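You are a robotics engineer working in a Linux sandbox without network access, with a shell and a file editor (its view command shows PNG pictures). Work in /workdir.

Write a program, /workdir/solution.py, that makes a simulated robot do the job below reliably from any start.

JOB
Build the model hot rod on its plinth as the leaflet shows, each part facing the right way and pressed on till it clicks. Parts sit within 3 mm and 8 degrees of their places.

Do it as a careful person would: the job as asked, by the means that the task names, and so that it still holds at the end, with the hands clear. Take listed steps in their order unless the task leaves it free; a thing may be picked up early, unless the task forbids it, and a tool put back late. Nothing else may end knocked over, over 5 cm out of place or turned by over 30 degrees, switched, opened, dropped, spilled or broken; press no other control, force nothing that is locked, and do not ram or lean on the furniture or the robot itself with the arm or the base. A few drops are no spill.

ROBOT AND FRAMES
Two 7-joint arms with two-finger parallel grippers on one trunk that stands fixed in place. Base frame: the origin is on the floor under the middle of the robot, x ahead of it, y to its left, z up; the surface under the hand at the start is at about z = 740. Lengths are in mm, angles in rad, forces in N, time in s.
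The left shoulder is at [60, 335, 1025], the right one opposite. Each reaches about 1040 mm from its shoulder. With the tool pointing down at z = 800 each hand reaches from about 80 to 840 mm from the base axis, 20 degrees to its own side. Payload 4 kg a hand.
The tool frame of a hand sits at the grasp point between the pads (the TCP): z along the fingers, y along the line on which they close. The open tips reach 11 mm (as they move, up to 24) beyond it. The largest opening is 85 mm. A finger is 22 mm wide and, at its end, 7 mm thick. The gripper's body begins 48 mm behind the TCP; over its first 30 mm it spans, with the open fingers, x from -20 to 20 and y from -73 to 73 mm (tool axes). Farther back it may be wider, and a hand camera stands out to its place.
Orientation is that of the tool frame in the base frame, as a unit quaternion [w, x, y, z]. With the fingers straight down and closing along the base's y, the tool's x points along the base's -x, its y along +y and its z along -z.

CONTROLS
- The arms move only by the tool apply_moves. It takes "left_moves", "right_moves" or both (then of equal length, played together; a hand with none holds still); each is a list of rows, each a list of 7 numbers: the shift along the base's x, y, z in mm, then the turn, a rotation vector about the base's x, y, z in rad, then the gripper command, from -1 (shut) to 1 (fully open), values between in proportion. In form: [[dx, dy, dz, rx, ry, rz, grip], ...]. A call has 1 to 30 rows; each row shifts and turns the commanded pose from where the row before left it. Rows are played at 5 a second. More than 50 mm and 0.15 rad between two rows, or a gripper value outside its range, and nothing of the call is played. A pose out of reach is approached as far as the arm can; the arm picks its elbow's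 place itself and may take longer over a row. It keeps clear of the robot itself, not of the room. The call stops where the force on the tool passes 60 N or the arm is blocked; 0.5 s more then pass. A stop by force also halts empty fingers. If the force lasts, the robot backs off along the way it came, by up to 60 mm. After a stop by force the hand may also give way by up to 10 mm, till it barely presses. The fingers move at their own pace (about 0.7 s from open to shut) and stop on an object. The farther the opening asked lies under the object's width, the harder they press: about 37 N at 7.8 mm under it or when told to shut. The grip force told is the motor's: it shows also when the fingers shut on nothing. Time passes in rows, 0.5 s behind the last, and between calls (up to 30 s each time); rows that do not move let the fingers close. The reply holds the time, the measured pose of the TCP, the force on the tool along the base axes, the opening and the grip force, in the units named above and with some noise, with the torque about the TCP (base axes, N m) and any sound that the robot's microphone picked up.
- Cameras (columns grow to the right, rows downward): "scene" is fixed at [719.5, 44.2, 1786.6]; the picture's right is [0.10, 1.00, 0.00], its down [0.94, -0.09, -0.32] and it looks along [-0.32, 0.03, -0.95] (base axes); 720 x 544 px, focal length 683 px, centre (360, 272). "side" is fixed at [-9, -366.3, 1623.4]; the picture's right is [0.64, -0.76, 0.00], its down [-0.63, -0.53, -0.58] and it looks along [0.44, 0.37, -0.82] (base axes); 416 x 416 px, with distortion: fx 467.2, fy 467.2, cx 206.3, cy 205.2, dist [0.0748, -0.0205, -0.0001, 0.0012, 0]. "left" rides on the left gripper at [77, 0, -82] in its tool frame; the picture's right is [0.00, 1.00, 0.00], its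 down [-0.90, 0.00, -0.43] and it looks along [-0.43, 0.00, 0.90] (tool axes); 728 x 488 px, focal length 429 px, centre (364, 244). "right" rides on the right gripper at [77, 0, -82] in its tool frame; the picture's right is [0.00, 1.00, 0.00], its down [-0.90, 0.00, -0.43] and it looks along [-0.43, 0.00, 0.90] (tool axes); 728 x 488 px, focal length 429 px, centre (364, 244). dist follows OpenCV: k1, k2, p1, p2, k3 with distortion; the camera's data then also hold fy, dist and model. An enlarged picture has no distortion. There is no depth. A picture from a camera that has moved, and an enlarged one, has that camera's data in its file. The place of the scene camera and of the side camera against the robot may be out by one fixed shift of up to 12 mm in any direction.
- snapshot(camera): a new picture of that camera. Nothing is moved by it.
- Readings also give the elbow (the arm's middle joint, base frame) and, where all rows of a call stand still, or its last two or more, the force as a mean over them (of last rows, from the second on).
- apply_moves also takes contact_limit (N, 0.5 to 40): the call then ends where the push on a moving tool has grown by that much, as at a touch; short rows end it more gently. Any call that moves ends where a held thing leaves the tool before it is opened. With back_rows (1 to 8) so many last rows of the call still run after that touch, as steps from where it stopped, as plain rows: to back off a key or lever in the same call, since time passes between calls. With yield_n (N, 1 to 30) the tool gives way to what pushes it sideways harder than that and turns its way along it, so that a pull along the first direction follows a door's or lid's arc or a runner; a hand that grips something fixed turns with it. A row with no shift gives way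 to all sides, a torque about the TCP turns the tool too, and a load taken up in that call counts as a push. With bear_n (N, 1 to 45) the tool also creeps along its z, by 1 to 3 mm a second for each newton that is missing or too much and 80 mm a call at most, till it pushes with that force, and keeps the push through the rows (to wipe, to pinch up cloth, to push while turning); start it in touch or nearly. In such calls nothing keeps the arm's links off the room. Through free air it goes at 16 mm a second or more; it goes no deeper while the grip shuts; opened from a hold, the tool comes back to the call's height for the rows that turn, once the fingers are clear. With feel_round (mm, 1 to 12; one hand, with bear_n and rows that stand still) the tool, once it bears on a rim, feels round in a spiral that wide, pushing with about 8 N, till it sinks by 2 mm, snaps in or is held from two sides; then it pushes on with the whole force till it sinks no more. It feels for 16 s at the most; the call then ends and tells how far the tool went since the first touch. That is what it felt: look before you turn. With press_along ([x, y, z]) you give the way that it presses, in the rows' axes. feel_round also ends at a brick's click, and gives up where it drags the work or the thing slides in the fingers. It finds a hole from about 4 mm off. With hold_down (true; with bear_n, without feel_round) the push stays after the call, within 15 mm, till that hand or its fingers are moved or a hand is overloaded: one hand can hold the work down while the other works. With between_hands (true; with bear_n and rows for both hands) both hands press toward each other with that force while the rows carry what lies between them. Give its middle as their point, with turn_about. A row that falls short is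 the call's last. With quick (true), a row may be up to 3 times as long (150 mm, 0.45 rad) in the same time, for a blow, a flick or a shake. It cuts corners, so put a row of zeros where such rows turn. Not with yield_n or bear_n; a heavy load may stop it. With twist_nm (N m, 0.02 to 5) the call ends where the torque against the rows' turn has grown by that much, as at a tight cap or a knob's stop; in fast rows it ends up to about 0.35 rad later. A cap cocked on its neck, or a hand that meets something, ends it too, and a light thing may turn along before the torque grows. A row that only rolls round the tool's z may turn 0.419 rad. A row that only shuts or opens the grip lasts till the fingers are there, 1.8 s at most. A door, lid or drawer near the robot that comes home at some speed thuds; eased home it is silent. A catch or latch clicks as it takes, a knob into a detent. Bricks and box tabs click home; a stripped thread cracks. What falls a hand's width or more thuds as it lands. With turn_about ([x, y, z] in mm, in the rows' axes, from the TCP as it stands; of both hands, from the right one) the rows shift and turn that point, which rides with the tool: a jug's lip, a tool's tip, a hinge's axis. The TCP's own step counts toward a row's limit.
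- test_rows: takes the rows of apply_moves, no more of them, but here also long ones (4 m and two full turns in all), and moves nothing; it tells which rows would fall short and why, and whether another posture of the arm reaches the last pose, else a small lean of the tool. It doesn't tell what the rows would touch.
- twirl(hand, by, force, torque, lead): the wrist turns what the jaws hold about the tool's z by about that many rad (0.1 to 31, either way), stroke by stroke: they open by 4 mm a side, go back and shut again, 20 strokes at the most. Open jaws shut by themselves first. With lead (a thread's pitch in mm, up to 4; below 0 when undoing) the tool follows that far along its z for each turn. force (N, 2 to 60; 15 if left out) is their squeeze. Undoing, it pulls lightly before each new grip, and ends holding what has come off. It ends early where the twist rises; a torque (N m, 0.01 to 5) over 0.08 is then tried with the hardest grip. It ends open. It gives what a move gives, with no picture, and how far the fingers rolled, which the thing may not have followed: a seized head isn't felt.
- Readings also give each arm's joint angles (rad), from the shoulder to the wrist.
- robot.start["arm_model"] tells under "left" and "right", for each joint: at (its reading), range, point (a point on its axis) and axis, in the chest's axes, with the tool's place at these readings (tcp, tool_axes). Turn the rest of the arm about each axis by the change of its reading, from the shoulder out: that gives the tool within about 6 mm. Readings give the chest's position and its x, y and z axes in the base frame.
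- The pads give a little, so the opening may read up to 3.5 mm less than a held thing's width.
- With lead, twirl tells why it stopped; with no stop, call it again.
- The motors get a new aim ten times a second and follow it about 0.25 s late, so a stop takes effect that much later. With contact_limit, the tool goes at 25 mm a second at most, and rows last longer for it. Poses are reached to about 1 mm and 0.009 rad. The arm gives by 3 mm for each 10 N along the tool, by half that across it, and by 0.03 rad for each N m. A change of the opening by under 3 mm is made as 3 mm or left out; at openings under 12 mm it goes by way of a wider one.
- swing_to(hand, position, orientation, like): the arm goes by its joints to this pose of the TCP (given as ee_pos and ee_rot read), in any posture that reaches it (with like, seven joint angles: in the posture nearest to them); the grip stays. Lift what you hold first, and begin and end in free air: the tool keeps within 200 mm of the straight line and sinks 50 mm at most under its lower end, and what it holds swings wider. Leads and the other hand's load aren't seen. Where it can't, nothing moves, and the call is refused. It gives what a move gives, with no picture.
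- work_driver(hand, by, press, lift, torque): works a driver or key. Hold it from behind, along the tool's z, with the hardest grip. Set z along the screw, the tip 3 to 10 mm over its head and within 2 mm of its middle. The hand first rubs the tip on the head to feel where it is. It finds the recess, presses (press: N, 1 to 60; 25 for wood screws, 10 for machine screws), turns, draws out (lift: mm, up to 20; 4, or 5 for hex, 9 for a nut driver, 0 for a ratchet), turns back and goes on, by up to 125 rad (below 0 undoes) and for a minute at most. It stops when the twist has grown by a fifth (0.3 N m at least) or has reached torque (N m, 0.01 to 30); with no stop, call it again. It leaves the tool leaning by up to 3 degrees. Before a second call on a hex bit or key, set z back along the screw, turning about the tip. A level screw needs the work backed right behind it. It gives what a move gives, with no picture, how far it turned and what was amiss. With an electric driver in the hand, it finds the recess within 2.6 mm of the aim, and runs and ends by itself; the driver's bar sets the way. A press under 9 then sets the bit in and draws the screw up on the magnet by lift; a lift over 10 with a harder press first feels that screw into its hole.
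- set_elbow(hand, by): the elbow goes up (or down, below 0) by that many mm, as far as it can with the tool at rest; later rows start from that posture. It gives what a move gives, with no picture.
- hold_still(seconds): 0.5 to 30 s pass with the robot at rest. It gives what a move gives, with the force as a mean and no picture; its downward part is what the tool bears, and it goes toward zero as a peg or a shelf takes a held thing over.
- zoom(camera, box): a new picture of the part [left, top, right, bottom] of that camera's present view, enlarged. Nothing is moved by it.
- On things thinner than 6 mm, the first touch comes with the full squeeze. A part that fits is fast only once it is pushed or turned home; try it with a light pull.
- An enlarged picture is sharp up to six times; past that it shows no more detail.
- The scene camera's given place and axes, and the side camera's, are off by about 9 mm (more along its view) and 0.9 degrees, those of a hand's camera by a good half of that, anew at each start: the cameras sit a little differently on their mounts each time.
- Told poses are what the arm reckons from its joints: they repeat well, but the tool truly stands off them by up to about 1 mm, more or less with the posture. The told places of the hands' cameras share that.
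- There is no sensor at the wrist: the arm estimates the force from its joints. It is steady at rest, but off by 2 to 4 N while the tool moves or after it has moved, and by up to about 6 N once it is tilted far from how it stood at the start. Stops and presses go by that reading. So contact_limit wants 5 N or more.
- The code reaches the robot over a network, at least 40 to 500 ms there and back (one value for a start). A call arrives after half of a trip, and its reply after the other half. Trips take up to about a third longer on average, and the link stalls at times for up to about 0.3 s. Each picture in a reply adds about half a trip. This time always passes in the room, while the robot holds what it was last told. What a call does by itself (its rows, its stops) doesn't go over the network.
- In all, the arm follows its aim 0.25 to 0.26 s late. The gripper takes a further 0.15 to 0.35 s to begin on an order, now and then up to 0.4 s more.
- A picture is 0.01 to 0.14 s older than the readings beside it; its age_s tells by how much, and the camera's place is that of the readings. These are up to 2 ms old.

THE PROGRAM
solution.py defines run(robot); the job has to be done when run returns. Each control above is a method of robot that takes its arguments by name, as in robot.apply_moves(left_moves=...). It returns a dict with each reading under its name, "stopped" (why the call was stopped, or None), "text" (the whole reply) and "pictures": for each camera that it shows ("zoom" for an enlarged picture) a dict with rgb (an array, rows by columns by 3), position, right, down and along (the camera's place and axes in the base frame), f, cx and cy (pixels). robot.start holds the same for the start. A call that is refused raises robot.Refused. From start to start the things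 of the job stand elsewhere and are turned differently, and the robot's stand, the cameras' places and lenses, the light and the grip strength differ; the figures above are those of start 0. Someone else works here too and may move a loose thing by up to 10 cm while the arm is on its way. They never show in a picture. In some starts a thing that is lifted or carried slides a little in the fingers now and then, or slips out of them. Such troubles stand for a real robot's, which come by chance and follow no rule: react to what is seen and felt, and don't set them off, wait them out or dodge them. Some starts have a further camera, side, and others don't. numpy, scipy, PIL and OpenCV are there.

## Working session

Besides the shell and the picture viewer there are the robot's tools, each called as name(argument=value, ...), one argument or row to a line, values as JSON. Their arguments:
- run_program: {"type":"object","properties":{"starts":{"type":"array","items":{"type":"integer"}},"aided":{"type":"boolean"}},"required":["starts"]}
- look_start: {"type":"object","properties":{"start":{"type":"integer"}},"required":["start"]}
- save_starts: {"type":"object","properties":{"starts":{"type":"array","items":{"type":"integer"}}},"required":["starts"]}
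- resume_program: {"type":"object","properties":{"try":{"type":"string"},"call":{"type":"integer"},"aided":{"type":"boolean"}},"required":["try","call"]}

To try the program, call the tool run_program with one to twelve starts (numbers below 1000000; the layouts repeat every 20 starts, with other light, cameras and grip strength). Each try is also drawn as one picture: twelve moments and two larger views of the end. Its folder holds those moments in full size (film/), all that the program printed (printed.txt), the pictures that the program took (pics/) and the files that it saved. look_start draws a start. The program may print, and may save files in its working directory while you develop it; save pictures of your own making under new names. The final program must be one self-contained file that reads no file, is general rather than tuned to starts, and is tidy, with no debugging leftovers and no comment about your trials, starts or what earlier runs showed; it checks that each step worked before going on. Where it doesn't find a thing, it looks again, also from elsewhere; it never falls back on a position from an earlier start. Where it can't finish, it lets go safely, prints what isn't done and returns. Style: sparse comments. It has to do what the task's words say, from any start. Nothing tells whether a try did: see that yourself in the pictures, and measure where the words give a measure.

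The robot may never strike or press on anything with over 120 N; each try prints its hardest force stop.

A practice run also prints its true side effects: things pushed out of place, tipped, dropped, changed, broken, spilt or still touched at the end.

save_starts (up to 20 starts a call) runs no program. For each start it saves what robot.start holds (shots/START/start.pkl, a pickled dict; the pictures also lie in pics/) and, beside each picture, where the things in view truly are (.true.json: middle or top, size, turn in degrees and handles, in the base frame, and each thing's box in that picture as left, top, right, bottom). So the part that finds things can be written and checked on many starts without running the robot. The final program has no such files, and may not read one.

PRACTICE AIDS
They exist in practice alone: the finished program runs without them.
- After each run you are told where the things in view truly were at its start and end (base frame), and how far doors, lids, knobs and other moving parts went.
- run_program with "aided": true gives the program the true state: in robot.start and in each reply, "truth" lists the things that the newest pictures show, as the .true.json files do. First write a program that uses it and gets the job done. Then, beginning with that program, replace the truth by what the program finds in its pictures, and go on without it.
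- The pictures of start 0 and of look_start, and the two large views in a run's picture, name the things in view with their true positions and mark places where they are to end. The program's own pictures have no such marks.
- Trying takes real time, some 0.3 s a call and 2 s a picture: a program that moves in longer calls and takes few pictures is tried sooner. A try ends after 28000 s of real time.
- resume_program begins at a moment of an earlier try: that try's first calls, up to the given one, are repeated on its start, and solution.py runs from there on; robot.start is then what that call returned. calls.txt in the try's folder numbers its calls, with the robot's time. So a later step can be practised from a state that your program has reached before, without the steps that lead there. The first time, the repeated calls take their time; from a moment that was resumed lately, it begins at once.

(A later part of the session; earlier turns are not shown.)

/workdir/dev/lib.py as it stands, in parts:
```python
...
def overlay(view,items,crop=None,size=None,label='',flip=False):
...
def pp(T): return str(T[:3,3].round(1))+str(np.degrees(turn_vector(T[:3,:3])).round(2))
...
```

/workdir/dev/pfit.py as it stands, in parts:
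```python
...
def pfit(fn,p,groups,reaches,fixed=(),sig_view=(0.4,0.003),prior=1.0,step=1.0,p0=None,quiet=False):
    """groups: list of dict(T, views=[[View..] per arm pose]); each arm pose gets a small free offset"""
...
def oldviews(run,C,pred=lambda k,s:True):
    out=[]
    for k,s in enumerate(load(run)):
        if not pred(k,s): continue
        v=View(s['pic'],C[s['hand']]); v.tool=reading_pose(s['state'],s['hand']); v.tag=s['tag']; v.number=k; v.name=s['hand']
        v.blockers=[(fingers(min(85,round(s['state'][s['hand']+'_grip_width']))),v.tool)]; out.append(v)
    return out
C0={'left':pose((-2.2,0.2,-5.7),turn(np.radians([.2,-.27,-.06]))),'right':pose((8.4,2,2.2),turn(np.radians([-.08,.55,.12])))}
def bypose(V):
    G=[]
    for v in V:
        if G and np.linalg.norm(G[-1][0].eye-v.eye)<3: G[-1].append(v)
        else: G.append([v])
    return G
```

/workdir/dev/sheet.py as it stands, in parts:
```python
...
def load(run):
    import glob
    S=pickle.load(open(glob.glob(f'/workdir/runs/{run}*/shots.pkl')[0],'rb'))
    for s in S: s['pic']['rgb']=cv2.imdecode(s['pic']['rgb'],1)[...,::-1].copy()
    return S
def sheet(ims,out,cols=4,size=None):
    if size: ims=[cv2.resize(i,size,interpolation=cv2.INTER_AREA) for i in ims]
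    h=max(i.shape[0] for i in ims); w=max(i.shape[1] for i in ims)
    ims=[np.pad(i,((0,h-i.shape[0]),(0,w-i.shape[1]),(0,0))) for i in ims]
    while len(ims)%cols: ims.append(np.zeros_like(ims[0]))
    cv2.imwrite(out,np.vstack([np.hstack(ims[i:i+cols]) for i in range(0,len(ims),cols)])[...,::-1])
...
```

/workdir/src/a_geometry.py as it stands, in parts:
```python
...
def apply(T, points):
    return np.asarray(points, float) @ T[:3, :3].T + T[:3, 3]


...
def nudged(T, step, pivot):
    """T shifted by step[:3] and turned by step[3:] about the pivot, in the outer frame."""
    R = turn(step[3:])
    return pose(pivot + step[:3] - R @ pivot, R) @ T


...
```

```bash
cd /workdir; cat dev/lib.py dev/pfit.py dev/models.py dev/rec.py dev/x1.py dev/xh.py; cat mk.sh
```

```text
import sys,glob,pickle,os,time,json
sys.path.insert(0,'/workdir/dev')
from sheet import load,sheet
for _f in sorted(glob.glob('/workdir/src/*.py')): exec(compile(open(_f).read(),_f,'exec'))
np.set_printoptions(precision=2,suppress=True,linewidth=200)
def overlay(view,items,crop=None,size=None,label='',flip=False):
    im=(255*(view.rgb/255.)**0.8).astype('u1')
    pts=[]
    for shape,T in items:
        k=visible_edges(view,shape,T); P=apply(T,shape.edge_points[k]); t=shape.tangents[k]@T[:3,:3].T*shape.lengths[k,None]*0.3
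        pts.append((view.project(P-t)[0],view.project(P+t)[0]))
    s=1; o=np.zeros(2)
    if crop is not None:
        uv=view.project(np.vstack([apply(T,sh.corners) for sh,T in items]))[0]; c=(uv.min(0)+uv.max(0))/2; r=(uv.max(0)-uv.min(0)).max()/2*crop
        s=size/2/r; o=c-r
        im=cv2.warpAffine(im,np.array([[s,0,-o[0]*s],[0,s,-o[1]*s]]),(size,size),flags=cv2.INTER_LINEAR)
    for A,B in pts:
        for a,b in zip((A-o)*s*16,(B-o)*s*16): cv2.line(im,tuple(a.astype(int).tolist()),tuple(b.astype(int).tolist()),(0,255,60),1,cv2.LINE_AA,4)
    if flip: im=im[::-1,::-1].copy()
    cv2.putText(im,label,(4,16),0,0.5,(255,0,255),1,cv2.LINE_AA)
    return im
def yawpose(p,deg): return pose(p,turn(Z*np.radians(deg)))
class H_:
    def __init__(s,name): s.name=name; s.correction=np.eye(4)
def loadv(run,tags=None):
    S=load(run); hands={h:H_(h) for h in HANDS}; out=[]
    for k,s in enumerate(S):
        if tags and not any(s['tag'].startswith(t) for t in tags): continue
        im=s['pic']['rgb']
        if im.shape[1]>800: s['pic']['rgb']=stitched([[im[:488,:728],im[:488,728:]],[im[488:,:728],im[488:,728:]]])
        v=View(s['pic'],s['corr']); v.hand=hands[s['hand']]; v.tool=s['tool']; v.tag=s['tag']; v.number=k; v.rec=s
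        v.blockers=[(fingers(round(s['opening'])),s['tool'])]; out.append(v)
    return out,hands
def pp(T): return str(T[:3,3].round(1))+str(np.degrees(turn_vector(T[:3,:3])).round(2))
def ortho(v,T,O,U,V,ur,vr,k=8,grid=5,label=''):
    u=np.arange(ur[0],ur[1],1/k); w=np.arange(vr[1],vr[0],-1/k)
    P=np.array(O,float)+u[None,:,None]*np.array(U,float)+w[:,None,None]*np.array(V,float)
    im=sample(v.rgb,v.project(apply(T,P))[0]); im=(255*(im/255.)**0.8).astype('u1'); g=im.copy()
    for a in np.arange(np.ceil(ur[0]/grid)*grid,ur[1],grid):
        x=int(round((a-ur[0])*k)); cv2.line(g,(x,0),(x,9999),(0,255,255),1)
    for a in np.arange(np.ceil(vr[0]/grid)*grid,vr[1],grid):
        y=int(round((vr[1]-a)*k)); cv2.line(g,(0,y),(9999,y),(0,255,255),1)
    im=cv2.addWeighted(im,0.7,g,0.3,0)
    for a in np.arange(np.ceil(ur[0]/grid/2)*grid*2,ur[1],grid*2): cv2.putText(im,f'{a:.0f}',(int((a-ur[0])*k)-8,12),0,0.4,(255,255,0),1)
    for a in np.arange(np.ceil(vr[0]/grid/2)*grid*2,vr[1],grid*2): cv2.putText(im,f'{a:.0f}',(0,int((vr[1]-a)*k)+4),0,0.4,(255,255,0),1)
    cv2.putText(im,label,(30,im.shape[0]-6),0,0.5,(255,0,255),1)
    return im
class Cc: pass
def scene(st):
    """calibrated mat views of a start, by side, and the layout"""
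    f=f'/workdir/dev/scene{st}.pkl'
    run={6:'010',0:'010'}.get(st,RUNS.get(st,'011'))+f'_start{st}'
    V,H=loadv(run)
    if not os.path.exists(f):
        views=V[:6]; c=Cc()
        g=sweep(views, CHASSIS, (480, 40), (240, 330), np.arange(0, 360, 4), 4); T=best_of((rough_support(views,CHASSIS,T),T) for T in g)[1]
        g=sweep(views, STAND, T[:2, 3] + (190, 0), (130, 200), np.arange(-24, 25, 3), 4); S=best_of((rough_support(views,STAND,T),T) for T in g)[1]
        c.plinth=calibrate([v for v in V[6:] if v.tag!='mat' and v.size[0]>800],T)[0]
        for v in V: v.T=v.told@v.hand.correction
        c.stand=best_fit(views,STAND,[S])[1]; c.boards=[]
        for side in (1,-1):
            M=find_board(c,views,MAT,c.plinth[:2,3]+(20,290*side),(130,150),np.arange(-9,10,3))
            vs=[v for v in V if v.tag=='mat' and (v.hand.name=='left')==(side>0)]
            if edge_support(vs,MAT,M)[1]>1000: M=best_fit(vs,MAT,[M])[1]
            c.boards.append((MAT,M))
            c.boards.append((RACK,find_board(c,vs+views,RACK,M[:2,3]+(-175,0),(60,130),np.arange(-36,37,4))))
        pickle.dump(dict(plinth=c.plinth,stand=c.stand,boards=[T for _,T in c.boards],corr={h:H[h].correction for h in H}),open(f,'wb'))
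    L=pickle.load(open(f,'rb')); c=Cc(); c.plinth,c.stand=L['plinth'],L['stand']; c.boards=list(zip((MAT,RACK,MAT,RACK),L['boards'])); c.parts=[]
    for v in V: v.T=v.told@L['corr'][v.hand.name]
    c.views={h:[v for v in V if v.tag=='mat' and v.hand.name==h] for h in HANDS}; c.mats=dict(zip(HANDS,L['boards'][::2]))
    c.truth={}
    for j in glob.glob(f'/workdir/shots/{st%20}/pics/*.true.json'):
        for t in json.load(open(j))['things']: c.truth[(t['name'],tuple(t['centre']))]=t
    c.truth=list(c.truth.values())
    return c
RUNS={}
from lib import *
exec(open('/workdir/dev/models.py').read())
def nodes(fn,p):
    P,O=fn(p); return np.vstack([q for _,q in P]+list(O))
def pfit(fn,p,groups,reaches,fixed=(),sig_view=(0.4,0.003),prior=1.0,step=1.0,p0=None,quiet=False):
    """groups: list of dict(T, views=[[View..] per arm pose]); each arm pose gets a small free offset"""
    fn(p); keys=[k for k in p if k not in fixed]; p0=p0 or dict(p)
    for reach in reaches:
        sh=Shape(*fn(p),step=step); N0=nodes(fn,p)
        dN=np.array([(nodes(fn,{**p,k:p[k]+0.01})-N0)/0.01 for k in keys]).reshape(len(keys),len(N0),3)
        a,b,t=sh.anchors; dP=dN[:,a]*(1-t[:,None])+dN[:,b]*t[:,None]
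        n=len(keys)+sum(6+6*len(g['views']) for g in groups); H=np.eye(n)*1e-3; G=np.zeros(n); at=len(keys)
        H[np.arange(at),np.arange(at)]+=prior; G[:at]+=prior*np.array([p0[k]-p[k] for k in keys])
        sup=[]
        for g in groups:
            ga=at; at+=6; T=g['T']; piv=apply(T,sh.centre); g.setdefault('off',np.zeros((len(g['views']),6)))
            for j,vs in enumerate(g['views']):
                idx=np.r_[np.arange(len(keys)),ga+np.arange(6),at+np.arange(6)]
                m=Matches(vs,sh,nudged(T,g['off'][j],piv),reach); J6=m.jacobian
                if len(m.index):
                    o,s=m.nearest(np.zeros(6),0.4*reach)
                    J=np.c_[np.einsum('knj,nj->nk',dP[:,m.index],m.ways@T[:3,:3]),J6,J6]; w=m.lengths*s*np.minimum(1,(0.25/m.pixels)**2)
                    H[np.ix_(idx,idx)]+=(J.T*w)@J; G[idx]+=J.T@(w*o); sup.append(m.support().mean())
                s=np.repeat((1.5/np.array(sig_view))**2,3); H[idx[-6:],idx[-6:]]+=s; G[idx[-6:]]-=s*g['off'][j]; at+=6
        d=np.linalg.solve(H,G); at=len(keys)
        for k,x in zip(keys,d): p[k]+=x
        for g in groups:
            g['T']=nudged(g['T'],d[at:at+6],apply(g['T'],sh.centre)); at+=6
            g['off']+=d[at:at+6*len(g['views'])].reshape(-1,6); at+=6*len(g['views'])
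    sd=np.sqrt(np.diag(np.linalg.inv(H)))[:len(keys)]
    if not quiet: print(fn.__name__,'sup %.2f'%np.mean(sup),' '.join(f'{k}={p[k]:.2f}'+('?' if s>0.4 else '') for k,s in zip(keys,sd)))
    return Shape(*fn(p),step=step)
def corr(x): return pose(x[:3],turn(x[3:]/100))
def oldviews(run,C,pred=lambda k,s:True):
    out=[]
    for k,s in enumerate(load(run)):
        if not pred(k,s): continue
        v=View(s['pic'],C[s['hand']]); v.tool=reading_pose(s['state'],s['hand']); v.tag=s['tag']; v.number=k; v.name=s['hand']
        v.blockers=[(fingers(min(85,round(s['state'][s['hand']+'_grip_width']))),v.tool)]; out.append(v)
    return out
C0={'left':pose((-2.2,0.2,-5.7),turn(np.radians([.2,-.27,-.06]))),'right':pose((8.4,2,2.2),turn(np.radians([-.08,.55,.12])))}
def bypose(V):
    G=[]
    for v in V:
        if G and np.linalg.norm(G[-1][0].eye-v.eye)<3: G[-1].append(v)
        else: G.append([v])
    return G
# parametric models for fitting
def chassis(p):
    g=lambda k,v:p.setdefault(k,v)
    zd=g('zd',49)
    P=[('wood',box(g('px',135),g('py',62),(0,g('pz',14)))),
       ('frame',box((g('dx0',-110),g('dx1',108)),g('dy',17),(zd-4,zd)))]
    for s in (1,-1):
        P+=[('frame',box((g('rx0',-110.5),g('rx1',109)),(s*g('dy',17),s*g('ry',22.5)),(g('rz0',41),g('rz1',48.5)))),
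            ('frame',box((g('ex0',-66),g('ex1',-30)),(s*g('ry',22.5),s*g('ey',37)),(g('ez0',44),g('ez1',49)))),
            ('steel',peg(g('exx',-48),s*g('exy',31),g('ez1',49),g('exa',9),g('exb',2.5)))]
        for n,x,z,c0,c1,e in (('f',-85,38,31,34,43),('r',74,43,29,32,48)):
            o=(g(n+'x',x),0,g(n+'z',z))
            P+=[('steel',lathe(o,s*Y,[(g(n+'c0',c0),g('cr',6.5)),(g(n+'c1',c1),g('cr',6.5))])),
                ('steel',lathe(o,s*Y,[(g(n+'c1',c1),g('sr',2.5)),(g(n+'e',e)-g('st',1.5),g('sr',2.5)),(g(n+'e',e),g('sr2',1.5))]))]
    P+=[('steel',rod((p['fx'],-p['fc0'],p['fz']),(p['fx'],p['fc0'],p['fz']),g('far',2.5))),
        ('frame',rod((p['rx'],-p['rc0'],p['rz']),(p['rx'],p['rc0'],p['rz']),g('rar',4)))]
    for n,x in (('p0',-47),('p1',42)): P.append(('black',rod((g(n,x),0,p['pz']),(g(n,x),0,zd-4),g('pr',5.5))))
    for n,x,a,b in (('la',-104,2.5,6),('ra',-87,2.5,8),('en',-48,10,5),('bo',25,14,8),('ro',73,2.5,10),('ta',96,4,6)):
        P.append(('steel',peg(g(n+'x',x),0,zd,g(n+'a',a),g(n+'b',b))))
    return P,[]
def wheel(p,R,W):
    g=lambda k,v:p.setdefault(k,v)
    R=g('R',R);W=g('W',W)
    P=[('black',lathe((0,0,0),Z,[(0,R-g('c',2)),(g('cz',2),R),(W-g('cz',2),R),(W,R-g('c',2))],32))]
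    return P,[circle((0,0,0),Z,g('hub',R*.6),24),circle((0,0,0),Z,g('hole',3),12),circle((0,0,W),Z,g('w0',R*.62),24),circle((0,0,W),Z,g('w1',R*.8),24)]
def narrow(p): return wheel(p,19.5,12)
def wide(p): return wheel(p,24.5,22)
def engine(p):
    g=lambda k,v:p.setdefault(k,v)
    L=g('L',21)
    P=[('orange',box(L,g('w',14),(0,g('z1',14)))),
       ('orange',np.vstack([mirrored([(x,p['w'],p['z1']),(x,g('w2',20),g('z2',24)),(x,g('w3',13),g('z3',31))]) for x in (-L,L)])),
       ('steel',peg(g('px',0),0,p['z3'],g('pa',7),g('pb',4))),
       ('black',rod((g('u0',-25),0,g('uz',13)),(g('u1',-22),0,g('uz',13)),g('ur',7))),
       ('steel',mirrored([(L,g('b0',11),g('bz0',1)),(L,p['b0'],g('bz1',22)),(g('bx',31),g('b1',6),g('bz2',2)),(p['bx'],p['b1'],g('bz3',13))]))]
    for s in (1,-1):
        P.append(('steel',box(g('vl',18),g('vw',4),g('vh',1.5))@turn(-s*g('va',45)/57.3*X).T+[0,s*g('vy',17),g('vz',28)]))
    return P,[socket(10.3,5.3)]
def blower(p):
    g=lambda k,v:p.setdefault(k,v)
    L=g('L',15)
    P=[('steel',box(L,g('w',9.5),(0,g('h',15)))),('steel',peg(g('px',0),0,p['h'],g('pa',6),g('pb',3))),
       ('steel',rod((-L,0,g('uz',8)),(g('u1',-21.5),0,g('uz',8)),g('sr',3))),
       ('black',rod((g('u0',-25),0,p['uz']),(p['u1'],0,p['uz']),g('ur',6.5)))]
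    return P,[socket(g('sa',7.3),g('sb',4.3))]
def scoop(p):
    g=lambda k,v:p.setdefault(k,v)
    P=[('blue',box(g('L',10),g('w',8),(0,g('h',7)))),
       ('blue',mirrored([(g('x0',-16),g('w0',13),p['h']),(p['x0'],p['w0'],g('z0',18)),(g('x1',-2),g('w1',12),g('z1',18)),(g('x2',12),g('w2',8),g('z2',10)),(p['x2'],p['w2'],p['h'])]))]
    return P,[socket(g('sa',6.3),g('sb',3.3))]+[circle((p['x0'],y*g('hy',8),g('hz',12.5)),X,g('hr',3.5),12) for y in (-1,0,1)]
def radiator(p):
    g=lambda k,v:p.setdefault(k,v)
    t=g('t',6)
    P=[('brass',mirrored([(x,y,z) for x in (-t,t) for y,z in ((g('w',17),0),(p['w'],g('z1',33)),(g('w2',13.5),g('z2',39)),(g('w3',5),g('z3',42)))])),
       ('steel',rod((0,0,p['z3']),(0,0,g('z4',45)),g('cr',2.2)))]
    return P,[socket(g('sa',2.8),g('sb',8.3))]
def lamps(p):
    g=lambda k,v:p.setdefault(k,v)
    P=[('steel',box(g('t',6),g('w',11),(0,g('h',12)))),('steel',rod((g('rx',0),-g('ry',22),g('rz',10.5)),(p['rx'],p['ry'],p['rz']),g('rr',1.5)))]
    for s in (1,-1):
        P.append(('mirror',lathe((0,s*g('ly',22),g('lz',16.5)),X,[(g('x0',-6),g('r0',6.5)),(g('x1',-2),g('r1',6.5)),(g('x2',2.5),g('r2',5)),(g('x3',6),g('r3',2))])))
    return P,[socket(g('sa',2.8),g('sb',6.3))]
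def exhaust(p):
    g=lambda k,v:p.setdefault(k,v)
    P=[('white',box(g('L',17),g('w',6),(0,g('h',9))))]
    for k in (-1.5,-.5,.5,1.5):
        x=k*g('d',8.7)
        P+=[('white',t) for t in tube([(x,g('y0',0),p['h']),(x,p['y0'],g('z1',18)),(x,g('y2',-8),g('z2',31))],g('r',3.2))]
    return P,[socket(g('sa',9.3),g('sb',2.8))]
def body(p):
    g=lambda k,v:p.setdefault(k,v)
    x0,x1,w=g('x0',-38),g('x1',38),g('w',29)
    P=[('red',box((x0,x1),w,(0,g('f',7)))),('red',box((x0,g('d',-25)),w,(p['f'],g('dh',32)))),
       ('red',box((g('r',35),x1),w,(p['f'],g('rh',34))))]
    for s in (1,-1):
        P+=[('red',box((p['d'],p['r']),(s*g('wi',26),s*w),(p['f'],g('sh',30)))),('steel',peg(g('sx',17),s*g('sy',13),p['f'],g('sa',5),g('sb',4)))]
    P+=[('steel',peg(g('cx',-16),g('cy',-13),p['f'],g('ca',3),g('cb',3))),('steel',peg(g('wx',-31.5),0,p['dh'],g('wa',2.5),g('wb',14)))]
    return P,[socket(14.3,8.3)]
def seat(p):
    g=lambda k,v:p.setdefault(k,v)
    c=g('c',1.2)
    B=np.vstack([box(g('t',3.5),g('w',11)-c,(0,g('H',36))),box(p['t']-c,p['w'],(0,p['H'])),box(p['t']-c,p['w']-c,(0,p['H']+c))])
    P=[('cream',box((g('x0',-11),g('x1',11)),p['w'],(0,g('h',9)))),('cream',box((p['x1'],g('x2',16)),g('w2',11),(0,g('h2',7)))),
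       ('cream',box((g('x3',-10),g('x4',8)),g('w3',10),(p['h'],g('h3',10.5)))),
       ('cream',B@turn(g('a',6)/57.3*Y).T+[g('bx',12),0,g('bz',7)]),
       ('cream',box((-p['t']-g('pt',1),-p['t']),p['w3'],(g('p0',4),g('p1',34)))@turn(p['a']/57.3*Y).T+[p['bx'],0,p['bz']])]
    return P,[socket(g('sa',5.3),g('sb',4.3))]
def column(p):
    g=lambda k,v:p.setdefault(k,v)
    top=np.array([g('tx',7),0,g('tz',38)]); ax=np.array([np.sin(g('a',20)/57.3),0,np.cos(p['a']/57.3)])
    ring=circle(top,ax,g('R',10),12)
    P=[('black',box(g('t',6),g('w',6),(0,g('h',9)))),('steel',rod((g('x0',0),0,p['h']),top,g('r',2)))]
    P+=[('black',t) for t in tube(np.vstack([ring[-1:],ring,ring[:2]]),g('rr',1.4),12)[1:-1]]
    return P,[socket(g('sa',3.3),g('sb',3.3))]
def windscreen(p):
    g=lambda k,v:p.setdefault(k,v)
    R=turn(g('a',12)/57.3*Y); o=[g('x0',0),0,g('h',7)]
    w,H,c=g('fw',24.5),g('H',26),g('c',2)
    P=[('steel',box(g('t',5),g('w',26),(0,p['h']))),('glass',box(.6,w-.7,(0,H-.7))@R.T+o)]
    P+=[('steel',t@R.T+o) for t in tube([(0,-w,0),(0,-w,H-c),(0,c-w,H),(0,w-c,H),(0,w,H-c),(0,w,0)],g('r',1.3))]
    return P,[socket(g('sa',2.8),g('sb',14.3))]
def rollbar(p):
    g=lambda k,v:p.setdefault(k,v)
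    w,H,c,h=g('fw',23),g('H',62),g('c',10),g('h',8)
    arc=[(0,w-c+c*np.cos(a),H-c+c*np.sin(a)) for a in np.radians([15,45,75])]
    arc=np.array([(0,w,h),(0,w,H-c*1.0)]+[(0,w-c+c*np.cos(a),H-c+c*np.sin(a)) for a in np.radians([30,60,90])])
    P=[('yellow',box(g('t',6),g('w',27),(0,h))),('yellow',rod((0,-w,g('bz',35)),(0,w,p['bz']),g('br',2.2)))]
    P+=[('yellow',t) for t in tube(np.vstack([arc,arc[::-1]*[1,-1,1]]),g('r',2.7))]
    return P,[socket(2.8,10.3)]
def tank(p):
    g=lambda k,v:p.setdefault(k,v)
    L,R,z=g('L',17),g('R',12),g('z',19)
    P=[('black',box(g('t',8),g('w',12),(0,g('h',9)))),
       ('green',lathe((0,0,z),Y,[(-g('L2',20),g('R2',6)),(-L,R),(L,R),(p['L2'],p['R2'])],24)),
       ('steel',rod((g('cx',0),0,z+R),(p['cx'],0,g('cz',35)),g('cr',2.5)))]
    return P,[socket(g('sa',4.3),g('sb',6.3))]+[circle((0,s*g('by',9),z),Y,R+.05,24) for s in (1,-1)]

import pickle,time
_REC=[]; _TAG=['']
_look=Hand.look
def _rec_look(self,*a,**k):
    v=_look(self,*a,**k)
    R=v.told[:3,:3]
    _REC.append(dict(tag=_TAG[0],hand=self.name,tool=v.tool,opening=self.opening,corr=self.correction.copy(),time=self.cell.reading['time_s'],q={h:self.cell.hands[h].q for h in HANDS},
        held=(self.held.kind.name if self.held else None,self.hold),
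        pic=dict(rgb=cv2.imencode('.jpg',v.rgb[...,::-1],[1,96])[1],position=v.told[:3,3],right=R[:,0],down=R[:,1],along=R[:,2],f=v.f,cx=v.middle[0]+.5,cy=v.middle[1]+.5)))
    v.number=len(_REC)-1
    return v
Hand.look=_rec_look
def _save(): pickle.dump(_REC,open('shots.pkl','wb'))
def run(robot):
    t0=time.time(); c=Cell(robot); _TAG[0]='lay'
    find_layout(c)
    pp=lambda T:str(T[:3,3].round(1))+str(np.degrees(turn_vector(T[:3,:3])).round(1))
    print(pp(c.plinth),pp(c.stand),[pp(h.correction) for h in c.hands.values()],len(_REC),'real %.0f'%(time.time()-t0))
    for h in c.hands.values():
        M=[T for s,T in c.boards if s is MAT and (T[1,3]-40)*h.side>0][0]
        _TAG[0]='mat'; V=look_over(h,apply(M,(-25,0,15)),200,460)
    _save(); pickle.dump(dict(plinth=c.plinth,stand=c.stand,boards=[(s is MAT,T) for s,T in c.boards],corr={h:c.hands[h].correction for h in HANDS}),open('lay.pkl','wb')); print(len(_REC),'real %.0f'%(time.time()-t0))

def show(tag,r,h,ref=None):
    p=np.array(r[h+'_ee_pos'])-(0 if ref is None else ref[:3,3])
    extra={k:v for k,v in r.items() if not k.startswith(('left','right','chest','stopped')) and k not in('text','pictures','truth','time_s')}
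    print(tag,p.round(1),'F',r[h+'_ft_force'],'w',r[h+'_grip_width'],(r['stopped'] or '')[:60],extra or '')
def yawpose(p,deg): return pose(p,turn(Z*np.radians(deg)))
def go(h,T):
    q,c=h.postures(T,first=15); assert np.isfinite(c[0]),'no posture'
    h.travel(q[0]); h.move(T)
#!/bin/bash
# usage: mk.sh [extra file]
cat /workdir/src/*.py $1 > /workdir/solution.py
python3 -m py_compile /workdir/solution.py
```

```bash
cd /workdir; ls pics | head -100; cat dev/sheet.py; cat > /tmp/p1.py <<'E'
import sys; sys.path.insert(0,'/workdir/dev')
from pfit import *
V=oldviews('004',C0)+oldviews('005',C0,lambda k,s:64<=k<=76)
I=pickle.load(open('/workdir/dev/init0.pkl','rb'))
for n,T,idx in I: print(n,pp(T),len(idx),idx)
print([ (i,v.tag,v.name,int(v.f)) for i,v in enumerate(V)][:200])
E
python3 /tmp/p1.py
```

```text
hands.png
leaf0.png
leaf1.png
leaf2.png
s.png
s1.png
scenes0.png
scenes1.png
import pickle,sys,cv2,numpy as np
def load(run):
    import glob
    S=pickle.load(open(glob.glob(f'/workdir/runs/{run}*/shots.pkl')[0],'rb'))
    for s in S: s['pic']['rgb']=cv2.imdecode(s['pic']['rgb'],1)[...,::-1].copy()
    return S
def sheet(ims,out,cols=4,size=None):
    if size: ims=[cv2.resize(i,size,interpolation=cv2.INTER_AREA) for i in ims]
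    h=max(i.shape[0] for i in ims); w=max(i.shape[1] for i in ims)
    ims=[np.pad(i,((0,h-i.shape[0]),(0,w-i.shape[1]),(0,0))) for i in ims]
    while len(ims)%cols: ims.append(np.zeros_like(ims[0]))
    cv2.imwrite(out,np.vstack([np.hstack(ims[i:i+cols]) for i in range(0,len(ims),cols)])[...,::-1])
if __name__=='__main__':
    S=load(sys.argv[1]); ims=[]
    for k,s in enumerate(S):
        if any(t in s['tag'] for t in sys.argv[2].split(',')):
            im=s['pic']['rgb']
            if len(sys.argv)<=3: im=im[:,120:608].copy()
            cv2.putText(im,str(k),(5,25),0,0.8,(255,0,255),2); ims.append(im)
    sheet(ims,'/workdir/pics/s.png',4 if len(sys.argv)<=3 else int(sys.argv[3]))
narrow [346.4 419.5 766.7][ 35.95 -84.   -31.35] 2 [2, 15]
narrow [351.4 329.8 767.7][-51.78 -79.58  56.68] 2 [3, 16]
wide [ 371.6 -155.5  774. ][-46.83 -81.    37.83] 3 [30, 36, 37]
wide [ 362.3 -244.2  774.1][-35.52 -84.93  26.53] 2 [31, 38]
engine [438.8 261.2 747. ][   0.39   -0.82 -139.47] 2 [4, 17]
blower [632.8 356.9 750.8][73.79 64.62 63.57] 3 [10, 18, 24]
scoop [446.4 486.8 751.1][-35.52 120.72 125.47] 4 [5, 11, 19, 25]
radiator [612.8 312.8 755.1][ 84.07  57.33 -83.17] 4 [6, 12, 20, 26]
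lamps [438.1 358.7 754.3][-72.11 -68.75 -71.25] 3 [7, 21, 27]
exhaust [526.3 415.6 749.4][  0.46  -0.49 -90.13] 4 [8, 13, 22, 28]
exhaust [567.7 424.6 756.2][  -0.64 -136.14  115.47] 4 [9, 14, 23, 29]
body [ 437.6 -210.6  749.9][-2.61 -0.89 42.4 ] 2 [32, 39]
seat [ 569.5 -345.   758.8][   0.89 -124.44 -125.82] 2 [33, 40]
seat [ 401.7 -299.3  760.1][-74.21  66.21  74.15] 3 [34, 38, 41]
column [ 452.  -321.6  758.1][ 63.58 -84.63 -57.25] 2 [35, 42]
windscreen [ 564.3 -138.1  756.5][ -15.28 -110.35  -10.26] 5 [43, 45, 48, 50, 53]
rollbar [ 583.2 -191.4  749.4][-0.11 -0.37 90.05] 5 [44, 46, 49, 51, 54]
tank [ 654.9 -254.7  753. ][-58.09 -74.49 -62.71] 3 [47, 52, 55]
[(0, 'mat', 'left', 428), (1, 'mat', 'right', 428), (2, 'narrow wheel', 'left', 1902), (3, 'narrow wheel', 'left', 1902), (4, 'engine block', 'left', 1395), (5, 'air scoop', 'left', 2478), (6, 'radiator', 'left', 1697), (7, 'headlamp bar', 'left', 1357), (8, 'exhaust stack', 'left', 2136), (9, 'exhaust stack', 'left', 2136), (10, 'ribbed blower', 'left', 1869), (11, 'air scoop', 'left', 2491), (12, 'radiator', 'left', 1687), (13, 'exhaust stack', 'left', 2138), (14, 'exhaust stack', 'left', 2124), (15, 'narrow wheel', 'left', 1902), (16, 'narrow wheel', 'left', 1902), (17, 'engine block', 'left', 1404), (18, 'ribbed blower', 'left', 1869), (19, 'air scoop', 'left', 2478), (20, 'radiator', 'left', 1697), (21, 'headlamp bar', 'left', 1357), (22, 'exhaust stack', 'left', 2124), (23, 'exhaust stack', 'left', 2136), (24, 'ribbed blower', 'left', 1869), (25, 'air scoop', 'left', 2478), (26, 'radiator', 'left', 1697), (27, 'headlamp bar', 'left', 1357), (28, 'exhaust stack', 'left', 2136), (29, 'exhaust stack', 'left', 2124), (30, 'wide wheel', 'right', 1562), (31, 'wide wheel', 'right', 1573), (32, 'car body', 'right',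 1068), (33, 'bucket seat', 'right', 1725), (34, 'bucket seat', 'right', 1725), (35, 'steering column', 'right', 1744), (36, 'wide wheel', 'right', 1577), (37, 'wide wheel', 'right', 1573), (38, 'wide wheel', 'right', 1569), (39, 'car body', 'right', 1062), (40, 'bucket seat', 'right', 1725), (41, 'bucket seat', 'right', 1725), (42, 'steering column', 'right', 1759), (43, 'windscreen', 'right', 1744), (44, 'rollbar', 'right', 1317), (45, 'windscreen', 'right', 1974), (46, 'rollbar', 'right', 1494), (47, 'tank', 'right', 1956), (48, 'windscreen', 'right', 1964), (49, 'rollbar', 'right', 1494), (50, 'windscreen', 'right', 1974), (51, 'rollbar', 'right', 1501), (52, 'tank', 'right', 1956), (53, 'windscreen', 'right', 1804), (54, 'rollbar', 'right', 1394), (55, 'tank', 'right', 1815)]
```

View /workdir/pics/leaf0.png

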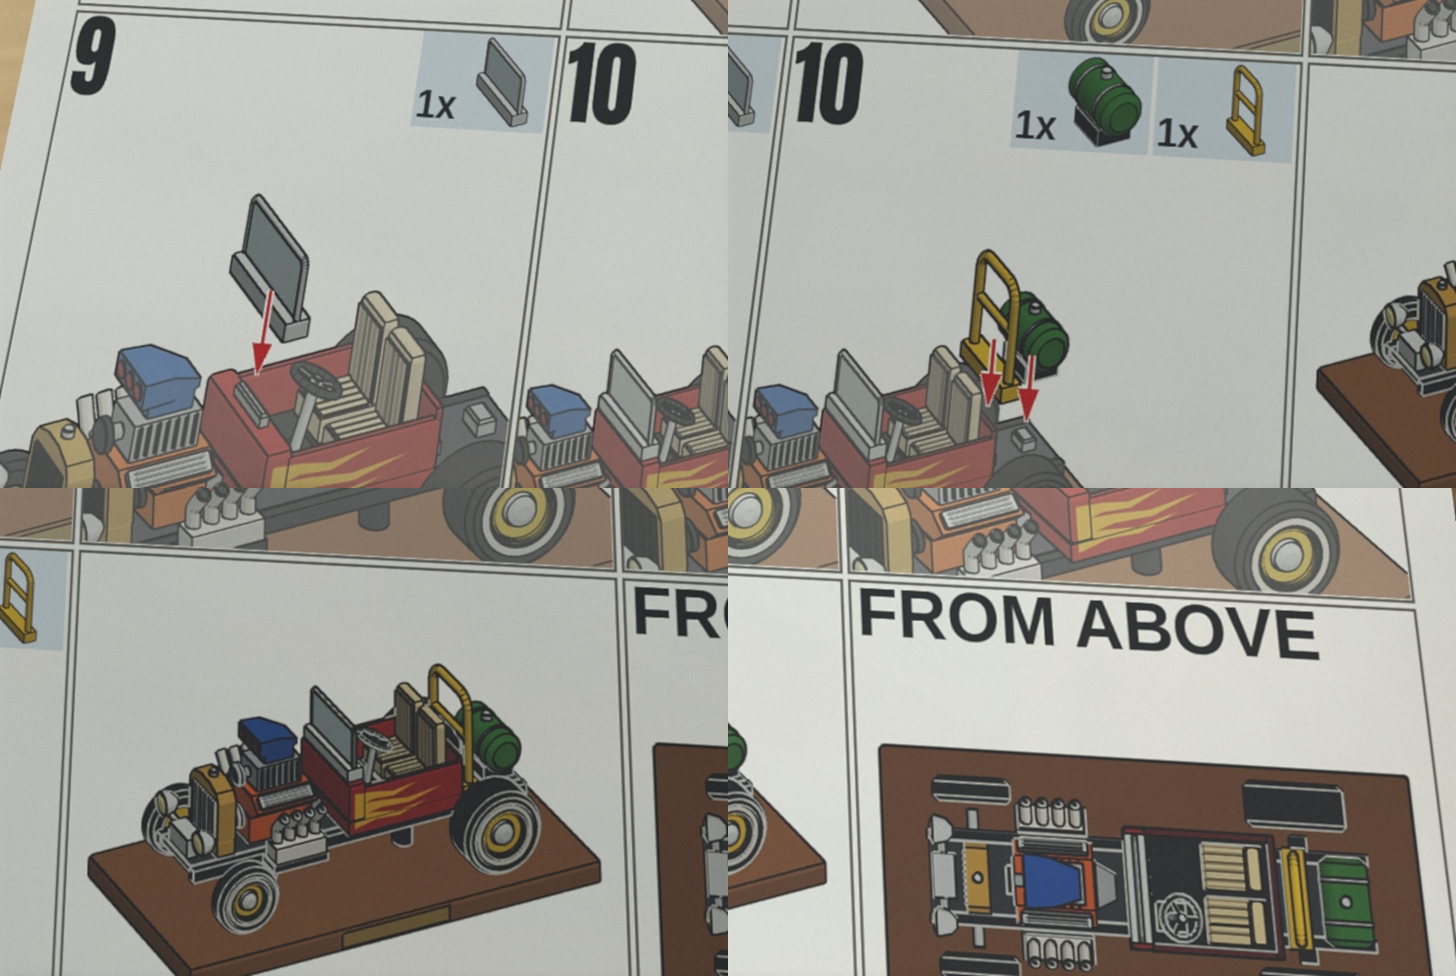

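```bash
cd /workdir; cat > dev/p2.py <<'E'
import sys; sys.path.insert(0,'/workdir/dev')
from pfit import *
V=oldviews('004',C0)+oldviews('005',C0,lambda k,s:64<=k<=76)
I=pickle.load(open('/workdir/dev/init0.pkl','rb'))
names=sys.argv[1].split(',')
ims=[]
for name in names:
    fn=globals()[name]; p={}
    G=[dict(T=T,views=bypose([V[i] for i in idx])) for n,T,idx in I if n==name]
    sh=pfit(fn,p,G,(3,3,2,2,1.5,1,0.8,0.6),prior=0.5)
    for g in G:
        for j,vs in enumerate(g['views']):
            for v in vs[:1]: ims.append(overlay(v,[(sh,nudged(g['T'],g['off'][j],apply(g['T'],sh.centre)))],1.2,390,name))
sheet(ims,'/workdir/pics/s.png',4)
E
python3 dev/p2.py scoop,engine,blower,lamps
```

```text
scoop sup 0.71 L=9.80 w=7.74 h=7.53 x0=-16.08 w0=13.04 z0=17.78 x1=-2.75? w1=11.93 z1=17.28 x2=12.01 w2=7.32 z2=10.67 sa=6.64? sb=3.19? hy=7.92? hz=12.38? hr=4.35?
engine sup 0.63 L=20.07 w=12.24? z1=13.30? w2=19.99 z2=23.63? w3=12.52 z3=29.91? px=-0.00 pa=7.05 pb=3.57 u0=-24.35 uz=11.54? u1=-21.09 ur=6.95? b0=11.27? bz0=1.40? bz1=22.62? bx=31.11 b1=6.20? bz2=2.52? bz3=12.58? vl=17.51 vw=3.64 vh=1.21 va=45.41? vy=16.63 vz=27.91?
blower sup 0.72 L=14.72 w=9.73 h=14.72 px=0.00? pa=6.00? pb=3.00? uz=8.02 u1=-20.91 sr=2.86 u0=-24.20 ur=6.42 sa=7.33 sb=4.52
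lamps sup 0.67 t=5.73 w=10.72 h=11.58 rx=1.06 ry=22.12? rz=10.07 rr=0.74 ly=22.00 lz=15.82 x0=-4.96 r0=6.95 x1=-2.07? r1=6.71 x2=2.38? r2=5.32? x3=5.82 r3=2.02 sa=3.16 sb=6.33?
```

View /workdir/pics/s.png

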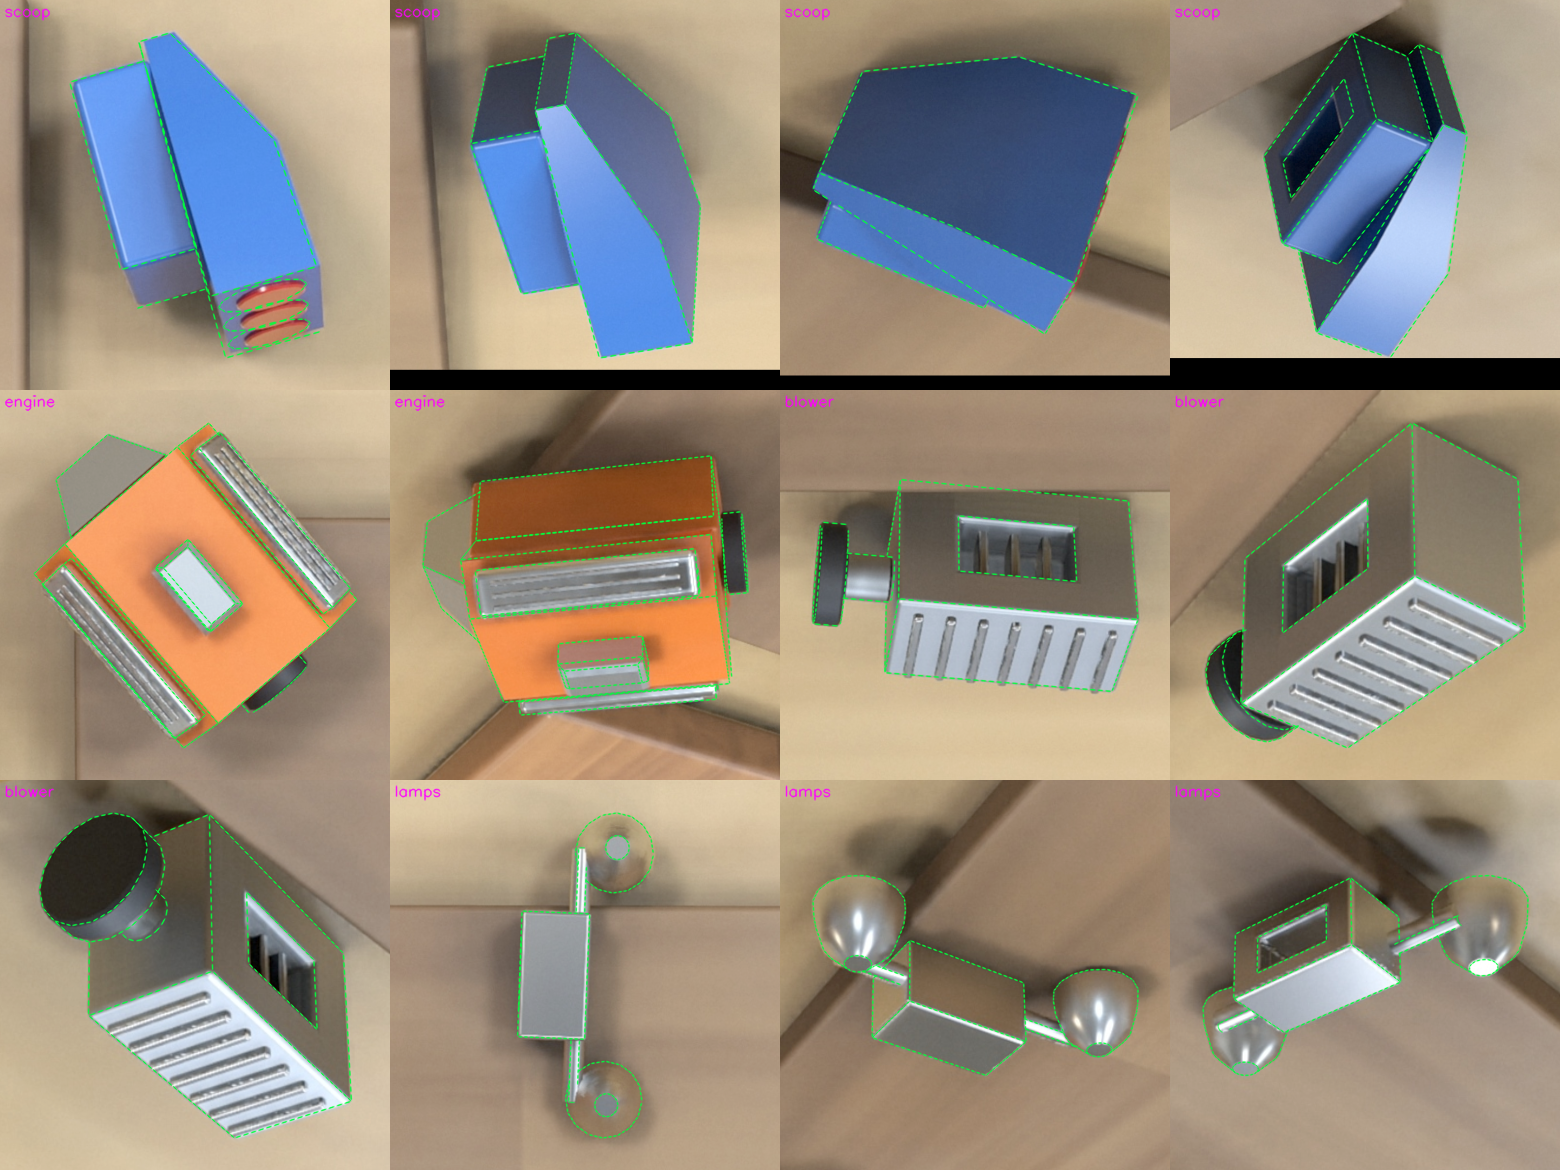

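```bash
cd /workdir; sed -i 's/1.2,390,name/1.2,310,name/; s/s.png.,4)/s.png'"'"',5)/' dev/p2.py; python3 dev/p2.py radiator,exhaust,body,seat,column
```

```text
radiator sup 0.75 t=5.91 w=16.94 z1=33.56? w2=14.06 z2=38.64 w3=4.97? z3=41.59 z4=44.34 cr=2.45 sa=2.87 sb=8.68?
exhaust sup 0.68 L=16.88 w=5.86 h=9.54 d=8.39 y0=1.00 z1=18.87 y2=-6.92 z2=29.13 r=3.09 sa=9.38? sb=2.77
body sup 0.69 x0=-36.47? x1=37.95? w=28.73 f=8.74 d=-24.89? dh=30.44 r=35.55? rh=34.05? wi=25.50 sh=28.09 sx=15.41? sy=12.61 sa=5.54 sb=4.02 cx=-16.03? cy=-12.63 ca=3.02 cb=3.03 wx=-32.01? wa=2.62 wb=12.42
seat sup 0.56 c=0.10 t=3.74 w=10.46 H=36.00? x0=-12.46? x1=11.73? h=10.51 x2=17.01? w2=10.86 h2=6.88? x3=-12.00? x4=8.37? w3=9.93 h3=10.87 a=3.00? bx=13.34? bz=6.56? pt=1.22 p0=4.01? p1=33.59? sa=5.30? sb=4.30?
column sup 0.65 tx=5.23? tz=36.64 a=20.46? R=9.66? t=7.25 w=6.43 h=10.22 x0=-0.09 r=1.01 rr=1.19 sa=3.30? sb=3.29?
```

View /workdir/pics/s.png

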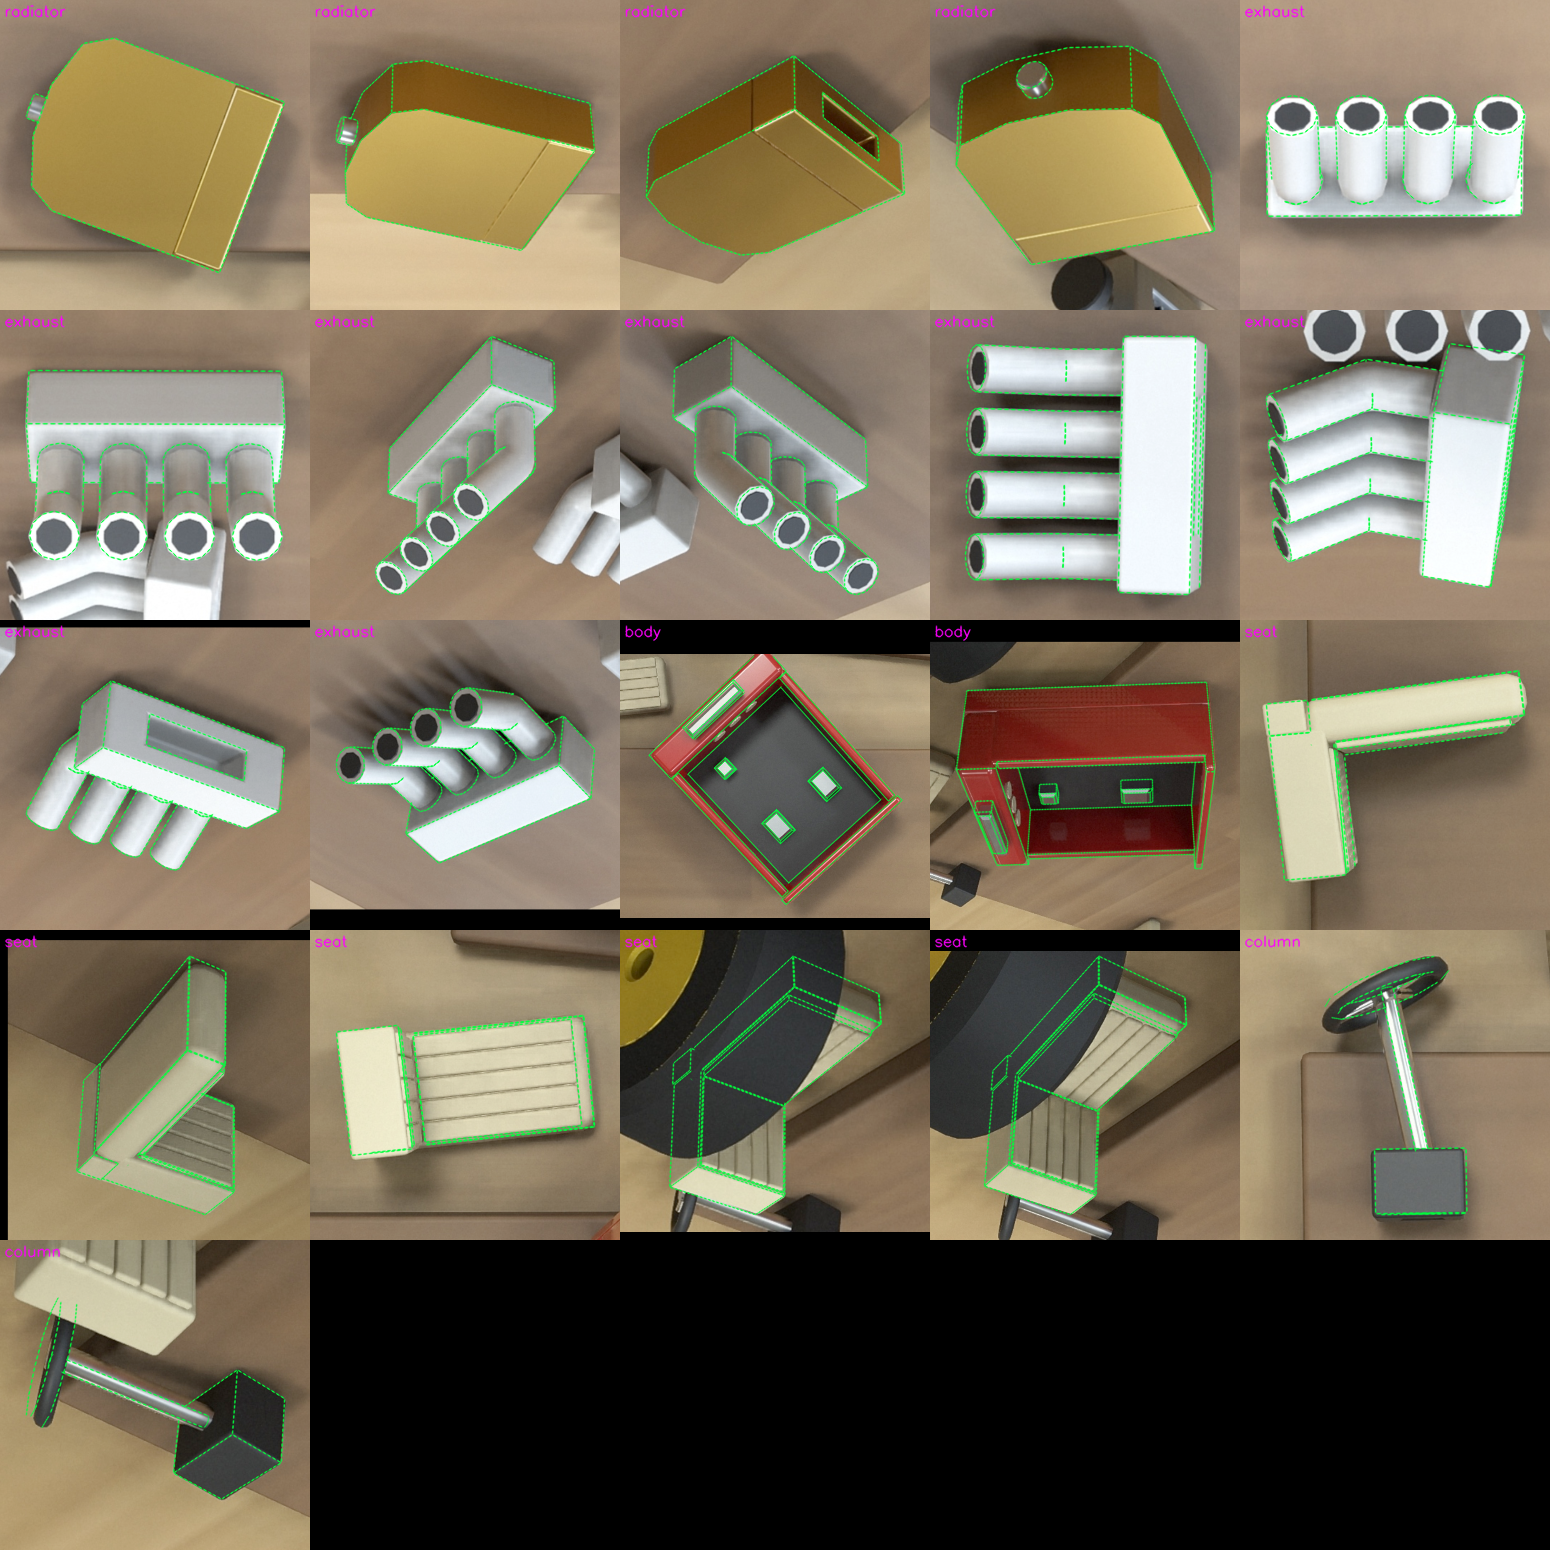

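```bash
cd /workdir; python3 dev/p2.py windscreen,rollbar,tank,wide,narrow
```

```text
windscreen sup 0.73 a=12.03? x0=0.24 h=7.16 fw=24.23 H=25.36 c=1.83 t=6.07 w=25.32 r=1.07 sa=4.49? sb=13.90?
rollbar sup 0.67 fw=23.23 H=61.62 c=8.79? h=8.11 t=5.96 w=27.12 bz=35.60 br=2.21 r=2.56
tank sup 0.77 L=17.95 R=11.99 z=19.33 t=9.63 w=12.71 h=9.85 L2=20.45? R2=6.19? cx=-0.03? cz=34.69 cr=2.92 sa=4.34? sb=6.37? by=8.77
wide sup 0.78 R=24.88 W=21.94 c=2.59 cz=2.57 hub=14.70? hole=3.00? w0=14.76 w1=19.12
narrow sup 0.77 R=19.96 W=11.93 c=2.66 cz=2.54 hub=11.70? hole=3.00? w0=11.52 w1=15.55
```

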